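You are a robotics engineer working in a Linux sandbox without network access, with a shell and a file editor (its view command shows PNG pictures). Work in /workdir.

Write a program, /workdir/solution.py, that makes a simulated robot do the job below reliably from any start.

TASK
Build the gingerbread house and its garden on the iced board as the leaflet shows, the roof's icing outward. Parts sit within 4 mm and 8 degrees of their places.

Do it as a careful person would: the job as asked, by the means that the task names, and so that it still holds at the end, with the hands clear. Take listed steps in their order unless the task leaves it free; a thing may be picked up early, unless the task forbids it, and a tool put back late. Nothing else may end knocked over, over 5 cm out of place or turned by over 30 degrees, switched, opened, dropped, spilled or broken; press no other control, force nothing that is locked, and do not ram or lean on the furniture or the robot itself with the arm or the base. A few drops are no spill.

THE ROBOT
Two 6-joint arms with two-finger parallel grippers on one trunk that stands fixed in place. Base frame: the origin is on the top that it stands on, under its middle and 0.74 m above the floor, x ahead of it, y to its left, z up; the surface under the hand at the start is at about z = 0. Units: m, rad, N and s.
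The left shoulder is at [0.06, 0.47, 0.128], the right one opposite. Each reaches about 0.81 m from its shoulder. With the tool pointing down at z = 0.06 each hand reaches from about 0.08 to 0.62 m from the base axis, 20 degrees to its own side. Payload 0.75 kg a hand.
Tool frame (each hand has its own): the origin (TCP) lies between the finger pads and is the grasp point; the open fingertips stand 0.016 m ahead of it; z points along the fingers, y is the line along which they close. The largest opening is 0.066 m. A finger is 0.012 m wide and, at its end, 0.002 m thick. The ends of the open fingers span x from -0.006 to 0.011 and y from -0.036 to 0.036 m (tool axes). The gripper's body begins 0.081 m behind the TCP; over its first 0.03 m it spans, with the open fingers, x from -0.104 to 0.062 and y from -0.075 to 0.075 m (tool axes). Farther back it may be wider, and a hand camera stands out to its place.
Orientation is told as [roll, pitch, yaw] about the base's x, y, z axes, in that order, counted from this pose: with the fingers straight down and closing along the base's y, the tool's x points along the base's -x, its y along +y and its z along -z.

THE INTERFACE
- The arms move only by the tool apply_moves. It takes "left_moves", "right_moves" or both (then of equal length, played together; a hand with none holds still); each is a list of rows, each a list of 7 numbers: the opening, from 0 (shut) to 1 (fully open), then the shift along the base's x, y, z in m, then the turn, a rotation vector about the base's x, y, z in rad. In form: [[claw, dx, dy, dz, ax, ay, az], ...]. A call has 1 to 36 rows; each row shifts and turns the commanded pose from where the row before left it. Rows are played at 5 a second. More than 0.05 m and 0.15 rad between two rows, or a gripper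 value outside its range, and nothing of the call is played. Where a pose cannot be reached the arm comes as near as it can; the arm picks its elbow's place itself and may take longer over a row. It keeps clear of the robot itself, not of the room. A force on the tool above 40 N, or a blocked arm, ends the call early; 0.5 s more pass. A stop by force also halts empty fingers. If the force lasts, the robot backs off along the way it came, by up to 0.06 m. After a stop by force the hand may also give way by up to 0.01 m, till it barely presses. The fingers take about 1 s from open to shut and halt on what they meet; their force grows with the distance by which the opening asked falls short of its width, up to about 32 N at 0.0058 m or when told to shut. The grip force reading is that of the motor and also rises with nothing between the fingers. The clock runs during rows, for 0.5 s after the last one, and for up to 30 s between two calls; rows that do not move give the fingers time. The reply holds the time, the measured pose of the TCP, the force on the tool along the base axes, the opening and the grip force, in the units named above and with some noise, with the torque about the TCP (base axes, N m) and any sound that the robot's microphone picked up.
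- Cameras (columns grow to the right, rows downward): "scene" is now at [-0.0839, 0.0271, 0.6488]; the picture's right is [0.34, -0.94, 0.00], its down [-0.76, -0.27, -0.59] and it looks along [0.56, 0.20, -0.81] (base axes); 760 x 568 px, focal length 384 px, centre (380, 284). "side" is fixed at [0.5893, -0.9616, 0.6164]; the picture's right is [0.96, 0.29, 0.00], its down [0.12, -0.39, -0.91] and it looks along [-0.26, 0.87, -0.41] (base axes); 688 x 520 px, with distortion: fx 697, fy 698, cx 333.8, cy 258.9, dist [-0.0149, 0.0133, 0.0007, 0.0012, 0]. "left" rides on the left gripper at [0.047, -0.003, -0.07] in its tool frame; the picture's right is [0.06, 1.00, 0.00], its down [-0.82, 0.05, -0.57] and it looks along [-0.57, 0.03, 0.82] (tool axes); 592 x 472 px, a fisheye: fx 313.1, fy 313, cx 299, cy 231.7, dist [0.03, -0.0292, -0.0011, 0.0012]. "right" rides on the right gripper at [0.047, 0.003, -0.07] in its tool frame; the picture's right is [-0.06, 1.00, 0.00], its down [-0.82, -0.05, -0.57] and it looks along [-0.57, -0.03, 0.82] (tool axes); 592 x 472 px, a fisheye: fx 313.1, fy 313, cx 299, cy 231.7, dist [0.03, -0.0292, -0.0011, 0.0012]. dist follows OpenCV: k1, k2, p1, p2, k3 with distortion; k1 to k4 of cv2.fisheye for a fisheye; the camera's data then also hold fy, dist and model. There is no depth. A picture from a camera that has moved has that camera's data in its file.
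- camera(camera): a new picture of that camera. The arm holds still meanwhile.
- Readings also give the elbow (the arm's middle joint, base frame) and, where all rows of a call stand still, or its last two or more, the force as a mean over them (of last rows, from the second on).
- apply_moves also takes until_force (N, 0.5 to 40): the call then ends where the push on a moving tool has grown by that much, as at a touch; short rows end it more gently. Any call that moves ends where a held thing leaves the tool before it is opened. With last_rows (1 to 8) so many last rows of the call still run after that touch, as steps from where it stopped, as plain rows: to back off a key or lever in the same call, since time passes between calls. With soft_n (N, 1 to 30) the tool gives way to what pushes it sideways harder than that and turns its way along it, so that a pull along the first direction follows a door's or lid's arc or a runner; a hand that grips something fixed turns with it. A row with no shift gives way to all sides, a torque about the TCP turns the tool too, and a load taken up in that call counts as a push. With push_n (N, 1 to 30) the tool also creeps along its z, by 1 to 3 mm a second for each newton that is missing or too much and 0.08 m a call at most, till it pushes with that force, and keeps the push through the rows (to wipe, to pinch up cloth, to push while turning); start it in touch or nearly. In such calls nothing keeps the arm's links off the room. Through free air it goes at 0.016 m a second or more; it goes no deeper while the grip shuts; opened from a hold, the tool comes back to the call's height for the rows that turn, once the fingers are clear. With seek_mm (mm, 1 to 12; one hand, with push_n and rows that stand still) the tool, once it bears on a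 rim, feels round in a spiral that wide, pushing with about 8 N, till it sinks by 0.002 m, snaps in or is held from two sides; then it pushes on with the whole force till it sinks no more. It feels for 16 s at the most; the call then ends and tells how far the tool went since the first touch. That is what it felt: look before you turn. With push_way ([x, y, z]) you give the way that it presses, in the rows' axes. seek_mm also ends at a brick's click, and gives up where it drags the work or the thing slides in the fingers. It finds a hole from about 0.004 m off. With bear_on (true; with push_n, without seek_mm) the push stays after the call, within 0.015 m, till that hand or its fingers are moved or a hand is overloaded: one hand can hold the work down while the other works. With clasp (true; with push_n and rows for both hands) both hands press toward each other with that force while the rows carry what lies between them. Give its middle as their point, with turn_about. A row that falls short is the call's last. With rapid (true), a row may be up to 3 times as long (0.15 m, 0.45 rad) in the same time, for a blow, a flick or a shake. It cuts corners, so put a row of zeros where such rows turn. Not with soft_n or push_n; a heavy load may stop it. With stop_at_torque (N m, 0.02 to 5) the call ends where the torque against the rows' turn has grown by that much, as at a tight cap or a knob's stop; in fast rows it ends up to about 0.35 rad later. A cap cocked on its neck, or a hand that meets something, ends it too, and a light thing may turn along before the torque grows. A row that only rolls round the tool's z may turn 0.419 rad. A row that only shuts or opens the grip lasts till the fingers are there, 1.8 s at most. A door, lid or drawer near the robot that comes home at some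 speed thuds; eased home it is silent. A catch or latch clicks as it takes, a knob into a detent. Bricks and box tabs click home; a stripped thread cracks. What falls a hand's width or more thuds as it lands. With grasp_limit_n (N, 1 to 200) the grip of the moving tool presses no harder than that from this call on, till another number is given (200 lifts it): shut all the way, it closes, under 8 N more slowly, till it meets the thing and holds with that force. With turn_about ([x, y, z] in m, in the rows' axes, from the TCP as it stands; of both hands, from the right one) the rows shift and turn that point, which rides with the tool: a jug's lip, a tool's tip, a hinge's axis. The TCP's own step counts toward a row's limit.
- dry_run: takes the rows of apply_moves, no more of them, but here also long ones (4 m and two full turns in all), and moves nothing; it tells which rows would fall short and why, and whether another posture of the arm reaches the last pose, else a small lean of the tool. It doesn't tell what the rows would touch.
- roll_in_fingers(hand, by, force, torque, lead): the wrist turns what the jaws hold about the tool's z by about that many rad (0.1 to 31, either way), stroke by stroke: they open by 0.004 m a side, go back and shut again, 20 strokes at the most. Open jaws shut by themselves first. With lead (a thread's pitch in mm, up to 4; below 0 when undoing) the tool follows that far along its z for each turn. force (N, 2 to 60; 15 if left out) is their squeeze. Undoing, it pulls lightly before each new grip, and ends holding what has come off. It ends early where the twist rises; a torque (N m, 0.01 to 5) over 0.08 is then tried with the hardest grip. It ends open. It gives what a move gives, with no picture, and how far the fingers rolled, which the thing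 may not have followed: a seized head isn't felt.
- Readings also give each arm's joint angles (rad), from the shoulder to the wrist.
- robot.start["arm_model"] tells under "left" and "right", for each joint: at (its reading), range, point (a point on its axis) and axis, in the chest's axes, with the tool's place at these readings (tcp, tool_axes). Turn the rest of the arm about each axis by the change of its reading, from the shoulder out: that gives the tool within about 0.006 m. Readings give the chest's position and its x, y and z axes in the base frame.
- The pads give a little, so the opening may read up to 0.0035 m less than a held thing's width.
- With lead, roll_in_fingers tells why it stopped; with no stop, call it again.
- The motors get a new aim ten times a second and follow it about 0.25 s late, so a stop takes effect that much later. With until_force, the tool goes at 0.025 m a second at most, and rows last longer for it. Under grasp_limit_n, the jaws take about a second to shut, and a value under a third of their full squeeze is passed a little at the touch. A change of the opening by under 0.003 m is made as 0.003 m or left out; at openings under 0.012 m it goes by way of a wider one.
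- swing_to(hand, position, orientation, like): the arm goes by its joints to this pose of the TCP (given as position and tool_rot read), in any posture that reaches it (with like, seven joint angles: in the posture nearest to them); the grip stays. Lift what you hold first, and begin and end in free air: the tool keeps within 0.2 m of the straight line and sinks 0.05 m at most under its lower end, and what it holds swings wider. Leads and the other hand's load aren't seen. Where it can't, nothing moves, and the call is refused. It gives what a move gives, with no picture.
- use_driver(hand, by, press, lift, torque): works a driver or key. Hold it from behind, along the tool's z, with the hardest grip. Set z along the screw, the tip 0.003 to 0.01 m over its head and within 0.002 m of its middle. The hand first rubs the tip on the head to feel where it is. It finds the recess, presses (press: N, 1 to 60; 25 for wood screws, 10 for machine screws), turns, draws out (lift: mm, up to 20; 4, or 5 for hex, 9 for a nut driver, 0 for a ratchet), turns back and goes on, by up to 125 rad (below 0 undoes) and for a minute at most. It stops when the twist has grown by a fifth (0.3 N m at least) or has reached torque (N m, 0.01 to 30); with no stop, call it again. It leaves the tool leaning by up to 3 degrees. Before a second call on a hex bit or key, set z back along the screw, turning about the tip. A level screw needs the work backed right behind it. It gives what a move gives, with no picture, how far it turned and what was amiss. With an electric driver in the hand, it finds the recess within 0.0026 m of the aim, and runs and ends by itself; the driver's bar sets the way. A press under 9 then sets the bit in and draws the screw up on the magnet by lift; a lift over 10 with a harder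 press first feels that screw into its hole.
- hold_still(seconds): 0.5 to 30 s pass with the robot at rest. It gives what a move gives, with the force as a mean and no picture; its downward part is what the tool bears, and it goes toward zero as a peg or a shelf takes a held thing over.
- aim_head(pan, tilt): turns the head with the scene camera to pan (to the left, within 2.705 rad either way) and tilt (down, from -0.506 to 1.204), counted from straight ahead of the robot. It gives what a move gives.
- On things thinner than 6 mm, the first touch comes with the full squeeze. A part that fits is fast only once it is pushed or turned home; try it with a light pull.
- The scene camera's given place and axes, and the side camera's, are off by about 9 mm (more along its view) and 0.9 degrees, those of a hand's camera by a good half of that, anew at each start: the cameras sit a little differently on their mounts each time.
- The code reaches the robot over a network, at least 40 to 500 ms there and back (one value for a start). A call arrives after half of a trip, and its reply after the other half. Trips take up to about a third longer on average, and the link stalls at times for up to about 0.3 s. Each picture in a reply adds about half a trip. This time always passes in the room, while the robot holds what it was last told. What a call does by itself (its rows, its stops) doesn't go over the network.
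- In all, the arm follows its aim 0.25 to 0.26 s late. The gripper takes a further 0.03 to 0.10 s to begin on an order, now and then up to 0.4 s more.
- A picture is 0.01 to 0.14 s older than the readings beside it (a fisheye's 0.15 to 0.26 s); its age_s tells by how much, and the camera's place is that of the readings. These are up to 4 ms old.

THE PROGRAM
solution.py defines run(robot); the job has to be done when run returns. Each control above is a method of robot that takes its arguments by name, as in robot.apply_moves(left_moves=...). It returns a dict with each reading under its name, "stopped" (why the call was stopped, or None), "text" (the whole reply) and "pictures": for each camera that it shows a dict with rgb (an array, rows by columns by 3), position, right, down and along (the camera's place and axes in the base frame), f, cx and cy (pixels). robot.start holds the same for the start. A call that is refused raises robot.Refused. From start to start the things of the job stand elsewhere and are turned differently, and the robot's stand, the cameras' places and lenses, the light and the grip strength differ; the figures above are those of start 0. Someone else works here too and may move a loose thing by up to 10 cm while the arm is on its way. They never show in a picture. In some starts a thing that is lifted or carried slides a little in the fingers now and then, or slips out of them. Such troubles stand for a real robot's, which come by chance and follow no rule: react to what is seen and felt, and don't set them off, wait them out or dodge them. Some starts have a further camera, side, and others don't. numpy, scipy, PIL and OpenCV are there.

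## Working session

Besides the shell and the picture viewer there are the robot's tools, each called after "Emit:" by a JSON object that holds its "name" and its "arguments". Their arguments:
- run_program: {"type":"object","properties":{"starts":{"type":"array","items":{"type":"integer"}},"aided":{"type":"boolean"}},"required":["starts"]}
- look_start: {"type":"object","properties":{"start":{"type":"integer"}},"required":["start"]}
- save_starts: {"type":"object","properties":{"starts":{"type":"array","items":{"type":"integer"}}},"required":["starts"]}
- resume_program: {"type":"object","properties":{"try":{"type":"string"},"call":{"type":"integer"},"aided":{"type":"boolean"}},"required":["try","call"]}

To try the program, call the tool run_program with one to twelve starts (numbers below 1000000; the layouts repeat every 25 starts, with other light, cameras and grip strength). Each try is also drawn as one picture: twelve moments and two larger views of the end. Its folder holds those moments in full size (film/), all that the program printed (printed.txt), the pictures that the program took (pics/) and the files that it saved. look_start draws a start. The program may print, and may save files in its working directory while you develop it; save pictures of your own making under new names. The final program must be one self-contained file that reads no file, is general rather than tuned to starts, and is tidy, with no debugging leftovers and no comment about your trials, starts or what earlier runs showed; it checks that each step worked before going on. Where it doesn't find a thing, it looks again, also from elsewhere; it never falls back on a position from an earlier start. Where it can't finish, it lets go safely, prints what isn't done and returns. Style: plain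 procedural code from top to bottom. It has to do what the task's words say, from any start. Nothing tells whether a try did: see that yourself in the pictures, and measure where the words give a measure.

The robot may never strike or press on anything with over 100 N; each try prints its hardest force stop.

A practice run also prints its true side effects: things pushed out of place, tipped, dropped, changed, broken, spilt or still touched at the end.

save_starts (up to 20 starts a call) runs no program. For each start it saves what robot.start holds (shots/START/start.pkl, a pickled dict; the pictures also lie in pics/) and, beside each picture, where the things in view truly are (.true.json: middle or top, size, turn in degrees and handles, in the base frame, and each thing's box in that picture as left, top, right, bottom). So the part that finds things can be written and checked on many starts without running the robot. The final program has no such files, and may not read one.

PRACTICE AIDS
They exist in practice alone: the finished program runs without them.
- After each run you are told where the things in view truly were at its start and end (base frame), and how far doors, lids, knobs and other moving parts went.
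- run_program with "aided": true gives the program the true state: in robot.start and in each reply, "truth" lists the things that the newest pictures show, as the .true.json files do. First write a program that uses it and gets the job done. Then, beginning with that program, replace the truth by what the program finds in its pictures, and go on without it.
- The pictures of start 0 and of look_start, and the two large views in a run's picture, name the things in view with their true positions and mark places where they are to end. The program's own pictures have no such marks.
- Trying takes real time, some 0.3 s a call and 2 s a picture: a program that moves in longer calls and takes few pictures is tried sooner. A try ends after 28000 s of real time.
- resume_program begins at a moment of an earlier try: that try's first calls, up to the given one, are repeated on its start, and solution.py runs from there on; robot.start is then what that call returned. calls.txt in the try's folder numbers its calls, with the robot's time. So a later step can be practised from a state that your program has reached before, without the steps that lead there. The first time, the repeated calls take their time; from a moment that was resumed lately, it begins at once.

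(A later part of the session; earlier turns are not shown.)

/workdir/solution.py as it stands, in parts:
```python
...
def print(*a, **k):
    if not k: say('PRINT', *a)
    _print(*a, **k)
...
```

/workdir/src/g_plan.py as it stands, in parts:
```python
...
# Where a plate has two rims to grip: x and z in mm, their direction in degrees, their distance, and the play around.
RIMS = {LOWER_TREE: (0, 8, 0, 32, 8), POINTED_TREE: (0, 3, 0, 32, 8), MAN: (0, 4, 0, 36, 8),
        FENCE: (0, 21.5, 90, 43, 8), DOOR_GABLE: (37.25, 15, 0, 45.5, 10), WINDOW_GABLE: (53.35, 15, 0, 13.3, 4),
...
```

```bash
cd /workdir && cat src/h_skills.py; cat src/b_shapes.py | head -120
```

```text
# ---------------------------------------------------------------- taking and setting parts

PLACED = spread(1.2, (2, 1, 1))                     # how a part may settle when it is let go
ASIDES = np.array([(0, 0), (0, 0), (1.5, 1.5), (-1.5, -1.5), (-1.5, 1.5), (1.5, -1.5)]) * MM


def off_goal(part):
    """How the middle of a part is shifted from its goal, along the board's axes, and by what angle it is turned."""
    middle = shift(z=part.shape.height / 2)
    goal, pose = part.goal @ middle, inv(where(world.board)) @ where(part) @ middle
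    angles = [apart(goal, pose @ inv(middle) @ like @ middle)[1] for like in likenesses(part.shape)]
    if part.shape.round:
        along = goal[:3, 2] @ pose[:3, 2]
        angles = [np.arccos(min(abs(along) if part.shape is STICK else along, 1))]
    return pose[:3, 3] - goal[:3, 3], min(angles)


def is_seated(part):
    """Whether a part rests where it should, though a roof panel or the stick may be off along the ridge."""
    if part.on is not world.board or part.lost:
        return False
    off, angle = off_goal(part)
    if part.shape in (ROOF, STICK):
        return norm(off[::2]) < 0.005 and abs(off[1]) < 0.014 and angle < 7 * DEG
    return norm(off) < 0.0035 and angle < 7 * DEG


def is_home(part):
    return is_seated(part) and (part.shape not in (ROOF, STICK) or abs(off_goal(part)[0][1]) < 0.0025)


def is_crossing(part):
    """Whether a part goes down into notches of others."""
    return part.entry > 0.01


def bears_others(part):
    return any(other.on is world.board and world.parts.index(part) in other.needs for other in world.parts)


def find_again(part):
    """Look for a part that wasn't where it should be: there once more, on its support if that has moved, and around."""
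    if part.on:
        seen, support_seen = watch(nearest_arm(part), [part, part.on])
        if not support_seen:
            with suppress(Trouble):
                find_fixture(part.on, where(part.on)[:3, 3])
                seen, _ = watch(nearest_arm(part), [part, part.on])
        part.lost = not seen
    if part.lost and not bears_others(part):
        find_loose(part)
    if part.lost:
        raise Trouble("it can't be found")


def lose(part):
    """Note that a part has left the fingers; right over its first place or its goal, it may have fallen in."""
    middle, part.lost = middle_of(part), True
    for support, place in filter(lambda seat: seat[0], (part.origin, (world.board, part.goal))):
        if norm((apply(where(support) @ place, part.shape.surface.mean(0)) - middle) * (1, 1, 0.1)) < 0.015:
            return put(part, support, place, IN_SLOT)
    put_out_of_sight(part)


def check_grip(arm, part):
    if not is_gripped(arm, part.grip):
        lose(part)
        raise Trouble("it slipped out of the fingers")


def grip_on(part):
    """The grip as it has turned out."""
    return Record(**{**vars(part.grip), "pose": inv(part.local)})


def is_gripped(arm, grip):
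    return max(grip.width - 0.0055, 0.0006) < arm.gap < grip.width + 0.001


def close_on(arm, part, grip):
    """Shut the fingers on a part, which centres it and lays it flat against the pads."""
    ball = grip.width > 0.02
    off = to_vector(inv(where(arm) @ PINCH) @ where(part) @ grip.pose @ PINCH) * (1, 0, 1, ball, 1, ball)
    set_gap(arm, 0, 2)
    if not is_gripped(arm, grip):
        set_gap(arm, grip.gap)
        glide(arm, where(arm) @ grip.back)
        part.lost = part.on not in world.arms
        raise Trouble("the fingers missed it")
    part.grip = grip
    local = PINCH @ from_vector(off) @ inv(grip.pose @ PINCH)
    sliding = spread((2.5, 0.15, 2.5), 3 if ball else (0.4, 3, 0.4))
    sliding = carried(inv(local) @ PINCH, sliding)
    put(part, arm, local, sliding / 2, sliding)


def come_to(arm, part, grip):
    """Bring the open fingers around a part, looking on the way."""
    things = [part.on] * (part.on in (world.board, world.rack, world.tray)) + [part]
    travel(arm, reach(arm, where(part) @ grip.pose @ grip.back), grip.gap)
    if not any(look(arm, *things)) and things[1:]:
        part.lost = True
        raise Trouble("it isn't where it was")
    before = where(part) @ grip.pose @ grip.back @ shift(z=0.008)
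    settle(arm, before, 0.002)
    if apart(where(arm), before)[0] > 0.0055:
        raise Trouble("something is in the hand's way")
    glide(arm, where(part) @ grip.pose)
    if (inv(where(part) @ grip.pose) @ where(arm))[2, 3] > -0.006:
        settle(arm, where(part) @ grip.pose, 0.0016, 2)
    look(arm, *things)
    if apart(where(arm), where(part) @ grip.pose)[0] > 0.0045:
        glide(arm, where(arm) @ grip.back)
        raise Trouble("the fingers didn't get around it")


def take(part, hold):
    """Make sure that a part is still there, grip it and lift it straight up."""
    arm, support = hold.arm, part.on
    part.tried.append(hold.grip)
    part.local = part.local @ inv(where(part)) @ hold.pose
    if not watch(arm, [part, support] if support else [part])[0]:
        part.lost = True
        raise Trouble("it isn't where it was")
    come_to(arm, part, hold.approach)
    if hold.approach is not hold.grip:
        part.local = part.local @ hold.tipping
        glide(arm, where(part) @ hold.grip.pose, step=0.004, touching=True)
    set_squeeze(arm, hold.grip.squeeze)
    close_on(arm, part, hold.grip)
    if support:
        loosen(support, NUDGE / 16)
    lift(arm)
    check_grip(arm, part)


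def lift(arm):
    """Raise a hand straight up, gently at first, by as much of 0.1 m as it can reach."""
    paths = [lines(arm, [shift(z=rise) @ where(arm)], 0.004) for rise in (0.1, 0.08, 0.06, 0.045, 0.03, 0.015)]
    if not any(paths):
        raise Trouble(f"the {arm.name} hand can't go up from there")
    path = next(filter(None, paths))
    follow(arm, path[:3] + path[::-4][::-1])


def back_off():
    """Take the hands out of tight places: straight up with a part, else back along the fingers."""
    for arm in sorted(world.arms, key=lambda arm: bool(load_of(arm))):
        if load_of(arm) and not is_gripped(arm, load_of(arm).grip):
            lose(load_of(arm))
        if room(arm, [arm.q], arm.gap, scenery_for(arm), held(arm))[0] < 0.01:
            lift(arm) if load_of(arm) else glide(arm, where(arm) @ shift(z=-BACK))


def hand_over(part, handover):
    """Pass a part to the other hand; both grip gently while they share it, since two firm grips could snap it."""
    giver, taker = part.on, part.on.other
    travel(giver, handover.q)
    check_grip(giver, part)
    loosen(part, part.leeway / 2)
    if not watch(taker, [part], views=2)[0]:
        raise Trouble("it can't be seen in the hand")
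    part.local, given = part.local @ handover.like, part.grip
    come_to(taker, part, handover.grip)
    try:
        for arm in world.arms:
            set_squeeze(arm, GENTLE)
        close_on(taker, part, handover.grip)
        set_gap(giver, given.gap)
    finally:
        for arm in (taker, giver):
            set_squeeze(arm, part.grip.squeeze)
    glide(giver, where(giver) @ given.back)
    travel(giver, giver.home)
    check_grip(taker, part)


def tool_for(part, pose):
    """The tool pose that holds a part at a pose on the board."""
    return where(world.board) @ pose @ inv(part.local)


def sunk(part, goal):
    """How far the highest corner of a held part's foot is above its goal."""
    foot = part.shape.surface[part.shape.surface[:, 2] < 1e-6]
    return apply(inv(where(world.board)) @ where(part), foot)[:, 2].max() - goal[2, 3]


def line_up(arm, part, pose):
    """Hold a part at a pose just over its place, as the cameras of both hands see it."""
    settle(arm, tool_for(part, shift(z=0.006) @ pose), 0.001, 2)
    look(arm, world.board, part)
    settle(arm, tool_for(part, pose), 0.001, 1)
    look(arm.other, world.board, part)
    settle(arm, tool_for(part, pose), 0.0006)


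def rocking(part, goal, cock, lean):
    """The poses by which a plate enters its slot: one corner of its foot first, which slides across the slot until
    it catches, then along it to its end."""
    foot = part.shape.outline[part.shape.outline[:, 1] == 0, 0].max()
    signs = np.sign([cock, lean, 1])
    corner = shift(*signs * (foot, part.shape.half, 0))
    return [goal @ shift(*signs * place * MM)
            @ corner @ turn("x", -leaning * lean) @ turn("y", cocking * cock) @ inv(corner)
            for place, cocking, leaning in (((-3, -2.3, 11), 1, 1), ((-3, -2.3, 5.5), 1, 1), ((-3, 2.3, 4.5), 1, 1),
                                            ((1, 0.5, 3), 1, 0.3), ((0.7, 0, 2), 0.1, 0))]


def ways_in(arm, part, goal):
    """The ways by which a part can go in, best first; each lists poses on the board from just over its place on.

    A plate had better slide away from the shoulder, since that is where a hand gives way to when it presses."""
    if part.shape in (ROOF, STICK):
        return [[shift(z=0.004) @ goal]]
    if part.shape.round:
        return [[shift(z=part.entry + above) @ goal for above in (0.003, -0.005)]]
    if is_crossing(part):
        half = part.entry / 2
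        hanging = np.linspace(part.entry - 0.007, half + 0.003, 3)
        return [[shift(z=height) @ goal for height in (part.entry + 0.003, *hanging, half - 0.008, half / 2 - 0.004)]]
    tree, ways = scenery([part, world.board]), []
    outward = unit(-apply(inv(where(world.board) @ goal), SHOULDER[arm.name])[:2])
    for share, cock, lean in product((1, 0.6, 0.25), (1, -1), (1, -1)):
        way = rocking(part, goal, 7 * DEG * share * cock, 8 * DEG * share * lean)
        hold = try_hold(arm, grip_on(part), where(world.board) @ way[1], 0.015, tree, -0.1)
        if hold:
            ways.append((hold.cost - 4 * share - outward @ (0.4 * cock, 2 * lean), way))
    return [way for _, way in sorted(ways, key=lambda each: each[0])] or [rocking(part, goal, 0.5 * DEG, 0.5 * DEG)]


def sink(arm, part, poses, touching):
    """Lower a held part through poses for as long as it follows."""
    for pose in poses:
        glide(arm, tool_for(part, pose), step=0.005, touching=touching)
        if sunk(part, pose) > 0.0055:
            raise Trouble("it catches on the parts below")


def cross(arm, part, way):
    """Lower a part into the notches of those below; it hangs free half the way down, and must be in line there."""
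    for _ in range(3):
        sink(arm, part, way[1:4], False)
        if norm((where(part) - where(world.board) @ way[3])[:2, 3]) < 0.0015:
            break
    sink(arm, part, way[4:], True)


def insert(arm, part, goal, way):
    """Lower a part into its slot, its hole or the notches of the parts below, and see that it went in."""
    if is_crossing(part):
        cross(arm, part, way)
    for pose in [goal] if is_crossing(part) else way[1:] + [goal]:
        glide(arm, tool_for(part, pose), step=0.004, touching=True)
    loosen(part, part.leeway / 2)
    look(arm.other, world.board, part)
    if 0.0015 < sunk(part, goal) < 0.0065 and not part.shape.round:
        glide(arm, shift(z=-sunk(part, goal)) @ tool_for(part, goal), touching=True)
    astray = apart(where(part), where(world.board) @ goal)[0] > (0.004 if part.shape.round else 0.006)
    if astray or sunk(part, goal) > 0.005:
        raise Trouble("it didn't go in")


def lay_roof(arm, part, goal):
    """Stand a roof panel in its hooks, then let it sink on the inner finger, which is drawn out from under it."""
    glide(arm, tool_for(part, goal), step=0.002, touching=True)
    standing, tool = where(world.board) @ goal, where(arm)
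    outward = -standing[:3, 1]
    opened = shift(*(0.003 * outward)) @ tool
    tip = apply(opened @ PINCH, (0, 0, 0.008)) - 0.0065 * outward
    edge = apply(where(world.board) @ part.goal @ steeper(5 * DEG), (apply(inv(standing), tip)[0], 0.003, 0.084))
    drawn = shift(*(edge - tip)) @ opened
    glide(arm, opened, opened, opened, openings=0.013, touching=True)
    glide(arm, drawn, drawn @ shift(z=-0.005), step=0.002, touching=True)


def is_inside_out(view, part):
    """Whether a view shows a roof panel's icing on the face that was taken for the plain one, or the reverse."""
    side = np.sign(apply(inv(where(part)), view.pose[:3, 3])[1])
    spots = pixels(view, apply(where(part), box(np.arange(-52, 53), [3 * side], np.arange(10, 75))))
    shown = in_frame(view, spots) & (sample(view.hidden, spots, 0) == 0)
    if is_edge_on(view, part) or shown.mean() < 0.5:
        return False
    blue = np.log(sample(view.rgb[..., 2], spots[shown]) + 12)
    icing = np.mean(blue > np.quantile(blue, 0.25) + 0.5)
    return icing < 0.03 if side < 0 else icing > 0.2


def let_go(arm, part, pose):
    """Draw the open hand back from a part on the board, and look at how that rests."""
    put(part, world.board, pose, PLACED)
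    glide(arm, where(arm) @ part.grip.back, step=0.007)
    seen = [look(each, world.board, part)[1] for each in (arm, arm.other)]
    if part.shape in (ROOF, STICK) or not all(seen) and not is_home(part):
        seen.append(watch(arm, [part, world.board])[0])
    part.lost = not any(seen)


def sight_swung(view, part):
    """Look for a held part that has swung far round in the fingers."""
    local = part.local
    for angle in (20, -20, 40, -40, 0):
        part.local = PINCH @ turn("y", angle * DEG) @ inv(PINCH) @ local
        if sight(view, part):
            return True
    return False


def show(part, coming):
    """Let the free hand see a held part and the board; where the house hides the part, raise it for that."""
    arm, board = part.on, world.board
    check_grip(arm, part)
    loosen(part, part.leeway / 2)
    seen, board_seen = watch(arm.other, [part, board], coming, 2)
    if not seen:
        lift(arm)
        seen = watch(arm.other, [part, board], coming, 2)[0]
        if not seen and sight_swung(arm.other.view, part):
            raise Trouble("it has swung round in the fingers")
        travel(arm, coming[0])
        board_seen = watch(arm.other, [part, board], coming)[1]
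    if not board_seen:
        find_fixture(board, where(board)[:3, 3])
    if not (seen and board_seen):
        raise Trouble("it can't be seen over its place")


def centre(arm, part, goal):
    """Hold a part that crosses others exactly in its place, so that it doesn't leave them leaning."""
    pose = shift(z=0.0015) @ goal
    settle(arm, tool_for(part, pose), 0.0008, 2)
    look(arm.other, world.board, part)
    settle(arm, tool_for(part, pose), 0.0008, 2)


def set_down(part, hold):
    """Carry a part over its place, line it up by both cameras, set it there and let go.

    If it has given trouble, it goes a little to one side or by another way."""
    arm, goal = hold.arm, inv(where(world.board)) @ hold.pose
    ways, aside = ways_in(arm, part, goal), ASIDES[part.troubles % len(ASIDES)] * (part.shape not in (ROOF, STICK))
    way = [goal @ shift(*aside) @ inv(goal) @ pose for pose in ways[part.troubles // 2 % len(ways)]]
    tools = [tool_for(part, pose) for pose in (shift(z=part.entry + 0.02) @ goal, way[0], goal)]
    coming = [reach(arm, tool, hold.q) for tool in tools + [tools[2] @ hold.grip.back]]
    travel(arm, coming[0])
    show(part, coming)
    if part.shape is ROOF and is_inside_out(arm.other.view, part):
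        put(part, arm, part.local @ FLIPS[1], part.leeway)
        raise Trouble("its icing faces inward")
    if not part.shape.round and apart(part.local, inv(hold.grip.pose))[1] > 8 * DEG:
        raise Trouble("it has turned in the fingers")
    line_up(arm, part, way[0])
    if part.shape is ROOF:
        lay_roof(arm, part, goal)
        return let_go(arm, part, part.goal)
    if part.shape is STICK:
        settle(arm, tool_for(part, goal), 0.0007, 2)
    else:
        insert(arm, part, goal, way)
    if is_crossing(part):
        centre(arm, part, goal)
    set_gap(arm, part.grip.gap)
    let_go(arm, part, part.goal if part.shape is STICK else goal)


def nudge(part):
    """Push a roof panel or the stick along the ridge to its place, by its end, with shut fingers."""
    board, off = world.board, off_goal(part)[0]
    way = -np.sign(off[1]) * np.array([0, 1.0, 0])
    half_length = 0.06 if part.shape is STICK else 0.062
    end = apply(part.goal, (0, 0, part.shape.height / 2)) + off * (1, 0, 1) - way * half_length
    tips, tree, holds = finger(FINGER[:4], 0, 1), scenery(), []
    for arm, lean, roll in product(world.arms, range(35, 81, 15), range(0, 360, 45)):
        tool = from_axes(way, way * np.sin(lean * DEG) - UP * np.cos(lean * DEG), end) @ turn("z", roll * DEG)
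        tool = tool @ shift(-PINCH_X, 0, -0.015)
        tool = shift(*(-way * ((apply(tool, np.r_[tips, tips * (1, -1, 1)]) - end) @ way).max())) @ tool
        before = shift(*(-way * (abs(off[1]) + 0.008))) @ tool
        grip = Record(pose=before, back=shift(z=-BACK), gap=0.0, cost=0.0, end=tool)
        holds.append(try_hold(arm, grip, where(board), 0, tree, 0.08))
    if not any(holds):
        raise Trouble("its end is out of reach")
    hold = min(filter(None, holds), key=lambda hold: hold.cost)
    arm, part.grip = hold.arm, hold.grip
    travel(arm, reach(arm, where(board) @ part.grip.pose @ part.grip.back), 0.0)
    look(arm, board, part)
    settle(arm, where(board) @ part.grip.pose, 0.001)
    glide(arm, where(board) @ part.grip.end, step=0.002, touching=True)
    settle(arm, where(board) @ part.grip.end, 0.001, 1)
    glide(arm, where(board) @ part.grip.pose)
    let_go(arm, part, shift(*off / 2) @ part.goal)


def lay_aside(part):
    """Lower a held part onto a free spot of the table, if possible tilted as it is, and let go of it there."""
    arm, grip, tree, holds = part.on, grip_on(part), scenery([part], finished_house()), []
    for k in range(900):
        if k == 600 and holds:
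            break
        pose = turn("z", RANDOM.uniform(-np.pi, np.pi)) @ (where(part) if k < 600 else DOWN @ part.local)
        points = np.vstack([apply(pose, part.shape.surface), apply(pose @ grip.pose, FINGER + 0.002 * UP)])
        spot = (*RANDOM.uniform((0.1, -0.25), (0.5, 0.4)) - pose[:2, 3], 0.001 - points[:, 2].min())
        free = min(tree.query(points[:-len(FINGER)] + spot)[0].min(), 0.04)
        hold = free > 0.012 and try_hold(arm, grip, shift(*spot) @ pose, 0.04, tree, 0.15)
        if hold:
            hold.cost -= 100 * free
            holds.append(hold)
    if not holds:
        raise Trouble("there is no free spot to lay it on")
    pose = min(holds, key=lambda hold: hold.cost).pose
    travel(arm, reach(arm, shift(z=0.04) @ pose @ grip.pose))
    glide(arm, pose @ grip.pose, step=0.005, touching=True)
    set_gap(arm, grip.gap)
    put(part, None, where(part), LYING)
    glide(arm, where(arm) @ grip.back)
    part.lost = not look(arm, part)[0]


# ---------------------------------------------------------------- shapes
# A shape has a body (an outline in x and z, drawn out along y), points on its surface, and edges.
# Each row of edges holds a point, the normals of the two faces that meet there, and two colour cues, of which
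# either may show.  A cue weighs the step in log red, green and blue from outside an edge to inside it.

CUES = {"brown": (2.8, 0, -2.8), "wood": (5.0, 0, -5.0), "green": (-3.3, 3.3, 0), "red": (2.5, -2.5, 0),
        "yellow": (0, 2.5, -2.5), "dark": (-1.1, -1.1, -1.1), "white": (0, 3.0, 3.0),
        "striped": (0, -1.5, 4.5, 2.5, -2.5, 0)}
UP = np.array([0.0, 0.0, 1.0])


def spaced(a, b, step):
    """Points at the middles of equal pieces of the line from a to b."""
    a, b = np.array(a, float), np.array(b, float)
    count = max(1, int(round(norm(b - a) / step)))
    return a + (np.arange(count)[:, None] + 0.5) / count * (b - a)


def edge_rows(points_mm, face_a, face_b, cue):
    cues = np.resize(CUES[cue], (2, 3))
    return np.hstack(np.broadcast_arrays(np.asarray(points_mm) * MM, face_a, face_b, *cues))


def mark_rows(points_mm, outward, cue, facing=UP):
    """Edges of something flat that is drawn on a face."""
    return edge_rows(points_mm, facing + 0.001 * outward, 0.001 * outward - facing, cue)


def moved_edges(pose, edges):
    turned = edges[:, :9].reshape(-1, 3, 3) @ pose[:3, :3].T
    turned[:, 0] += pose[:3, 3]
    return np.c_[turned.reshape(-1, 9), edges[:, 9:]]


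def oblong_mark(x, y, length, width, cue="dark", z=16):
    corners = np.array([(-length, -width), (length, -width), (length, width), (-length, width)]) / 2 + (x, y)
    rows = []
    for a, b in zip(corners, np.roll(corners, -1, 0)):
        outward = unit(np.array([b[1] - a[1], a[0] - b[0], 0]))
        rows.append(mark_rows(spaced((*a, z), (*b, z), 4), outward, cue))
    return np.vstack(rows)


def round_mark(x, y, radius, z=16):
    angles = np.arange(8) * np.pi / 4
    outward = np.c_[np.cos(angles), np.sin(angles), 0 * angles]
    return mark_rows(outward * radius + (x, y, z), outward, "dark")


def mirrored(half):
    return np.array(half + [(-x, z) for x, z in half[::-1] if x], float)


def arc(x, z, radius, first, last, count):
    angles = np.linspace(first, last, count) * DEG
    return list(zip(x + radius * np.cos(angles), z + radius * np.sin(angles)))


def prism(half_outline, thickness, cue, step=2.5):
    """A plate from the right half of its outline, listed anticlockwise, in mm."""
    outline, y = mirrored(half_outline), thickness / 2
    corners = np.c_[outline[:, 0], 0 * outline[:, 0], outline[:, 1]]
    runs = unit(np.roll(corners, -1, 0) - corners)
    rims, across = np.cross(runs, (0, -1, 0)), np.array([0, 1.0, 0])
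    edges, surface = [], []
    for k, (a, b) in enumerate(zip(corners, np.roll(corners, -1, 0))):
        for side in (across, -across):
            edges.append(edge_rows(spaced(a, b, step) + side * y, side, rims[k], cue))
        if runs[k] @ rims[k - 1] < 0:
            edges.append(edge_rows(spaced(a - across * (y - 1), a + across * (y - 1), step * 0.6),
                                   rims[k - 1], rims[k], cue))
        for depth in np.linspace(-y, y, 2 + int(thickness / step / 1.4)):
            surface.append(np.vstack([a, spaced(a, b, 1.4 * step)]) + across * depth)
    low, high = outline.min(0), outline.max(0)
    surface += [[(x, -y, z), (x, y, z)] for x in np.arange(low[0], high[0], 1.4 * step)
                for z in np.arange(low[1], high[1], 1.4 * step)
                if cv2.pointPolygonTest(np.float32(outline), (x, z), True) > 1]
    return Record(outline=outline * MM, half=y * MM, cue=cue, round=False, height=high[1] * MM,
                  edges=np.vstack(edges), surface=np.vstack(surface) * MM)


def lathe(pieces):
    """A round thing about z from pieces, each a list of (radius, z) in mm with the cue of its outline, if any."""
    angles = np.arange(24) * np.pi / 12
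    radial = np.c_[np.cos(angles), np.sin(angles), 0 * angles]
    midway = unit(radial + np.roll(radial, 1, 0))
    edges, surface = [], []
    for profile, cue in pieces:
        profile = np.array(profile, float)
        runs = unit(np.diff(profile, axis=0))
        facets = [midway * slope[1] - UP * slope[0] for slope in runs]
        for k, facet in enumerate(facets):
            for radius, z in spaced(profile[k], profile[k + 1], 2.5):
                surface.append(radial[::3] * radius + UP * z)
                if cue:
                    edges.append(edge_rows(radial * radius + UP * z, facet, np.roll(facet, -1, 0), cue))
            if k and cue:
                edges.append(edge_rows(midway * profile[k, 0] + UP * profile[k, 1], facets[k - 1], facet, cue))
    outline = mirrored([corner for profile, _ in pieces for corner in profile]) * MM
    return Record(outline=outline, half=outline[:, 0].max(), cue=cue, round=True,
                  height=outline[:, 1].max(), edges=np.vstack(edges), surface=np.vstack(surface) * MM)


def slab(width, length, height, cue):
    return prism([(width / 2, 0), (width / 2, height)], length, cue, step=4)


HOLES = {"yellow": 122, "red": -115.4}


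def iced_board():
    """A red base under white icing, with the slots, the holes and the stones of the path."""
    shape = slab(280, 210, 16, "red")
    shape.edges = np.vstack([shape.edges[shape.edges[:, 2] == 0], oblong_mark(0, 0, 280, 210, "white")]
                            + [oblong_mark(x, 32, 7.4, 126.4) for x in (-43, 43)]
                            + [oblong_mark(x, 20, 34.4, 7.4) for x in (-107, 107)]
                            + [oblong_mark(-58, -75, 38.4, 7.4), oblong_mark(58, -75, 67.4, 7.4)]
                            + [round_mark(x, -72, 2.7) for x in HOLES.values()]
```

```bash
cd /workdir && sed -i 's/POINTED_TREE: (0, 3, 0, 32, 8)/POINTED_TREE: (0, 0.5, 0, 32, 8)/' src/g_plan.py && awk 'length>120' src/*.py; python3 build.py final && grep -n "open(\|pickle\|import " solution.py && cp solution.py final_043.py && cp -r src src_043 && python3 -c "
for n in [140012,151013,162023,173006,184010,195011,206014,217016,228019,239021,250007,261003]: print(n,n%25)"
```

```text
2230 lines
7:from contextlib import suppress
8:from functools import cache
9:from itertools import product
11:import cv2
12:import numpy as np
13:from scipy.linalg import block_diag
14:from scipy.ndimage import gaussian_filter1d, map_coordinates
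15:from scipy.spatial import cKDTree
16:from scipy.spatial.transform import Rotation
140012 12
151013 13
162023 23
173006 6
184010 10
195011 11
206014 14
217016 16
228019 19
239021 21
250007 7
261003 3
```

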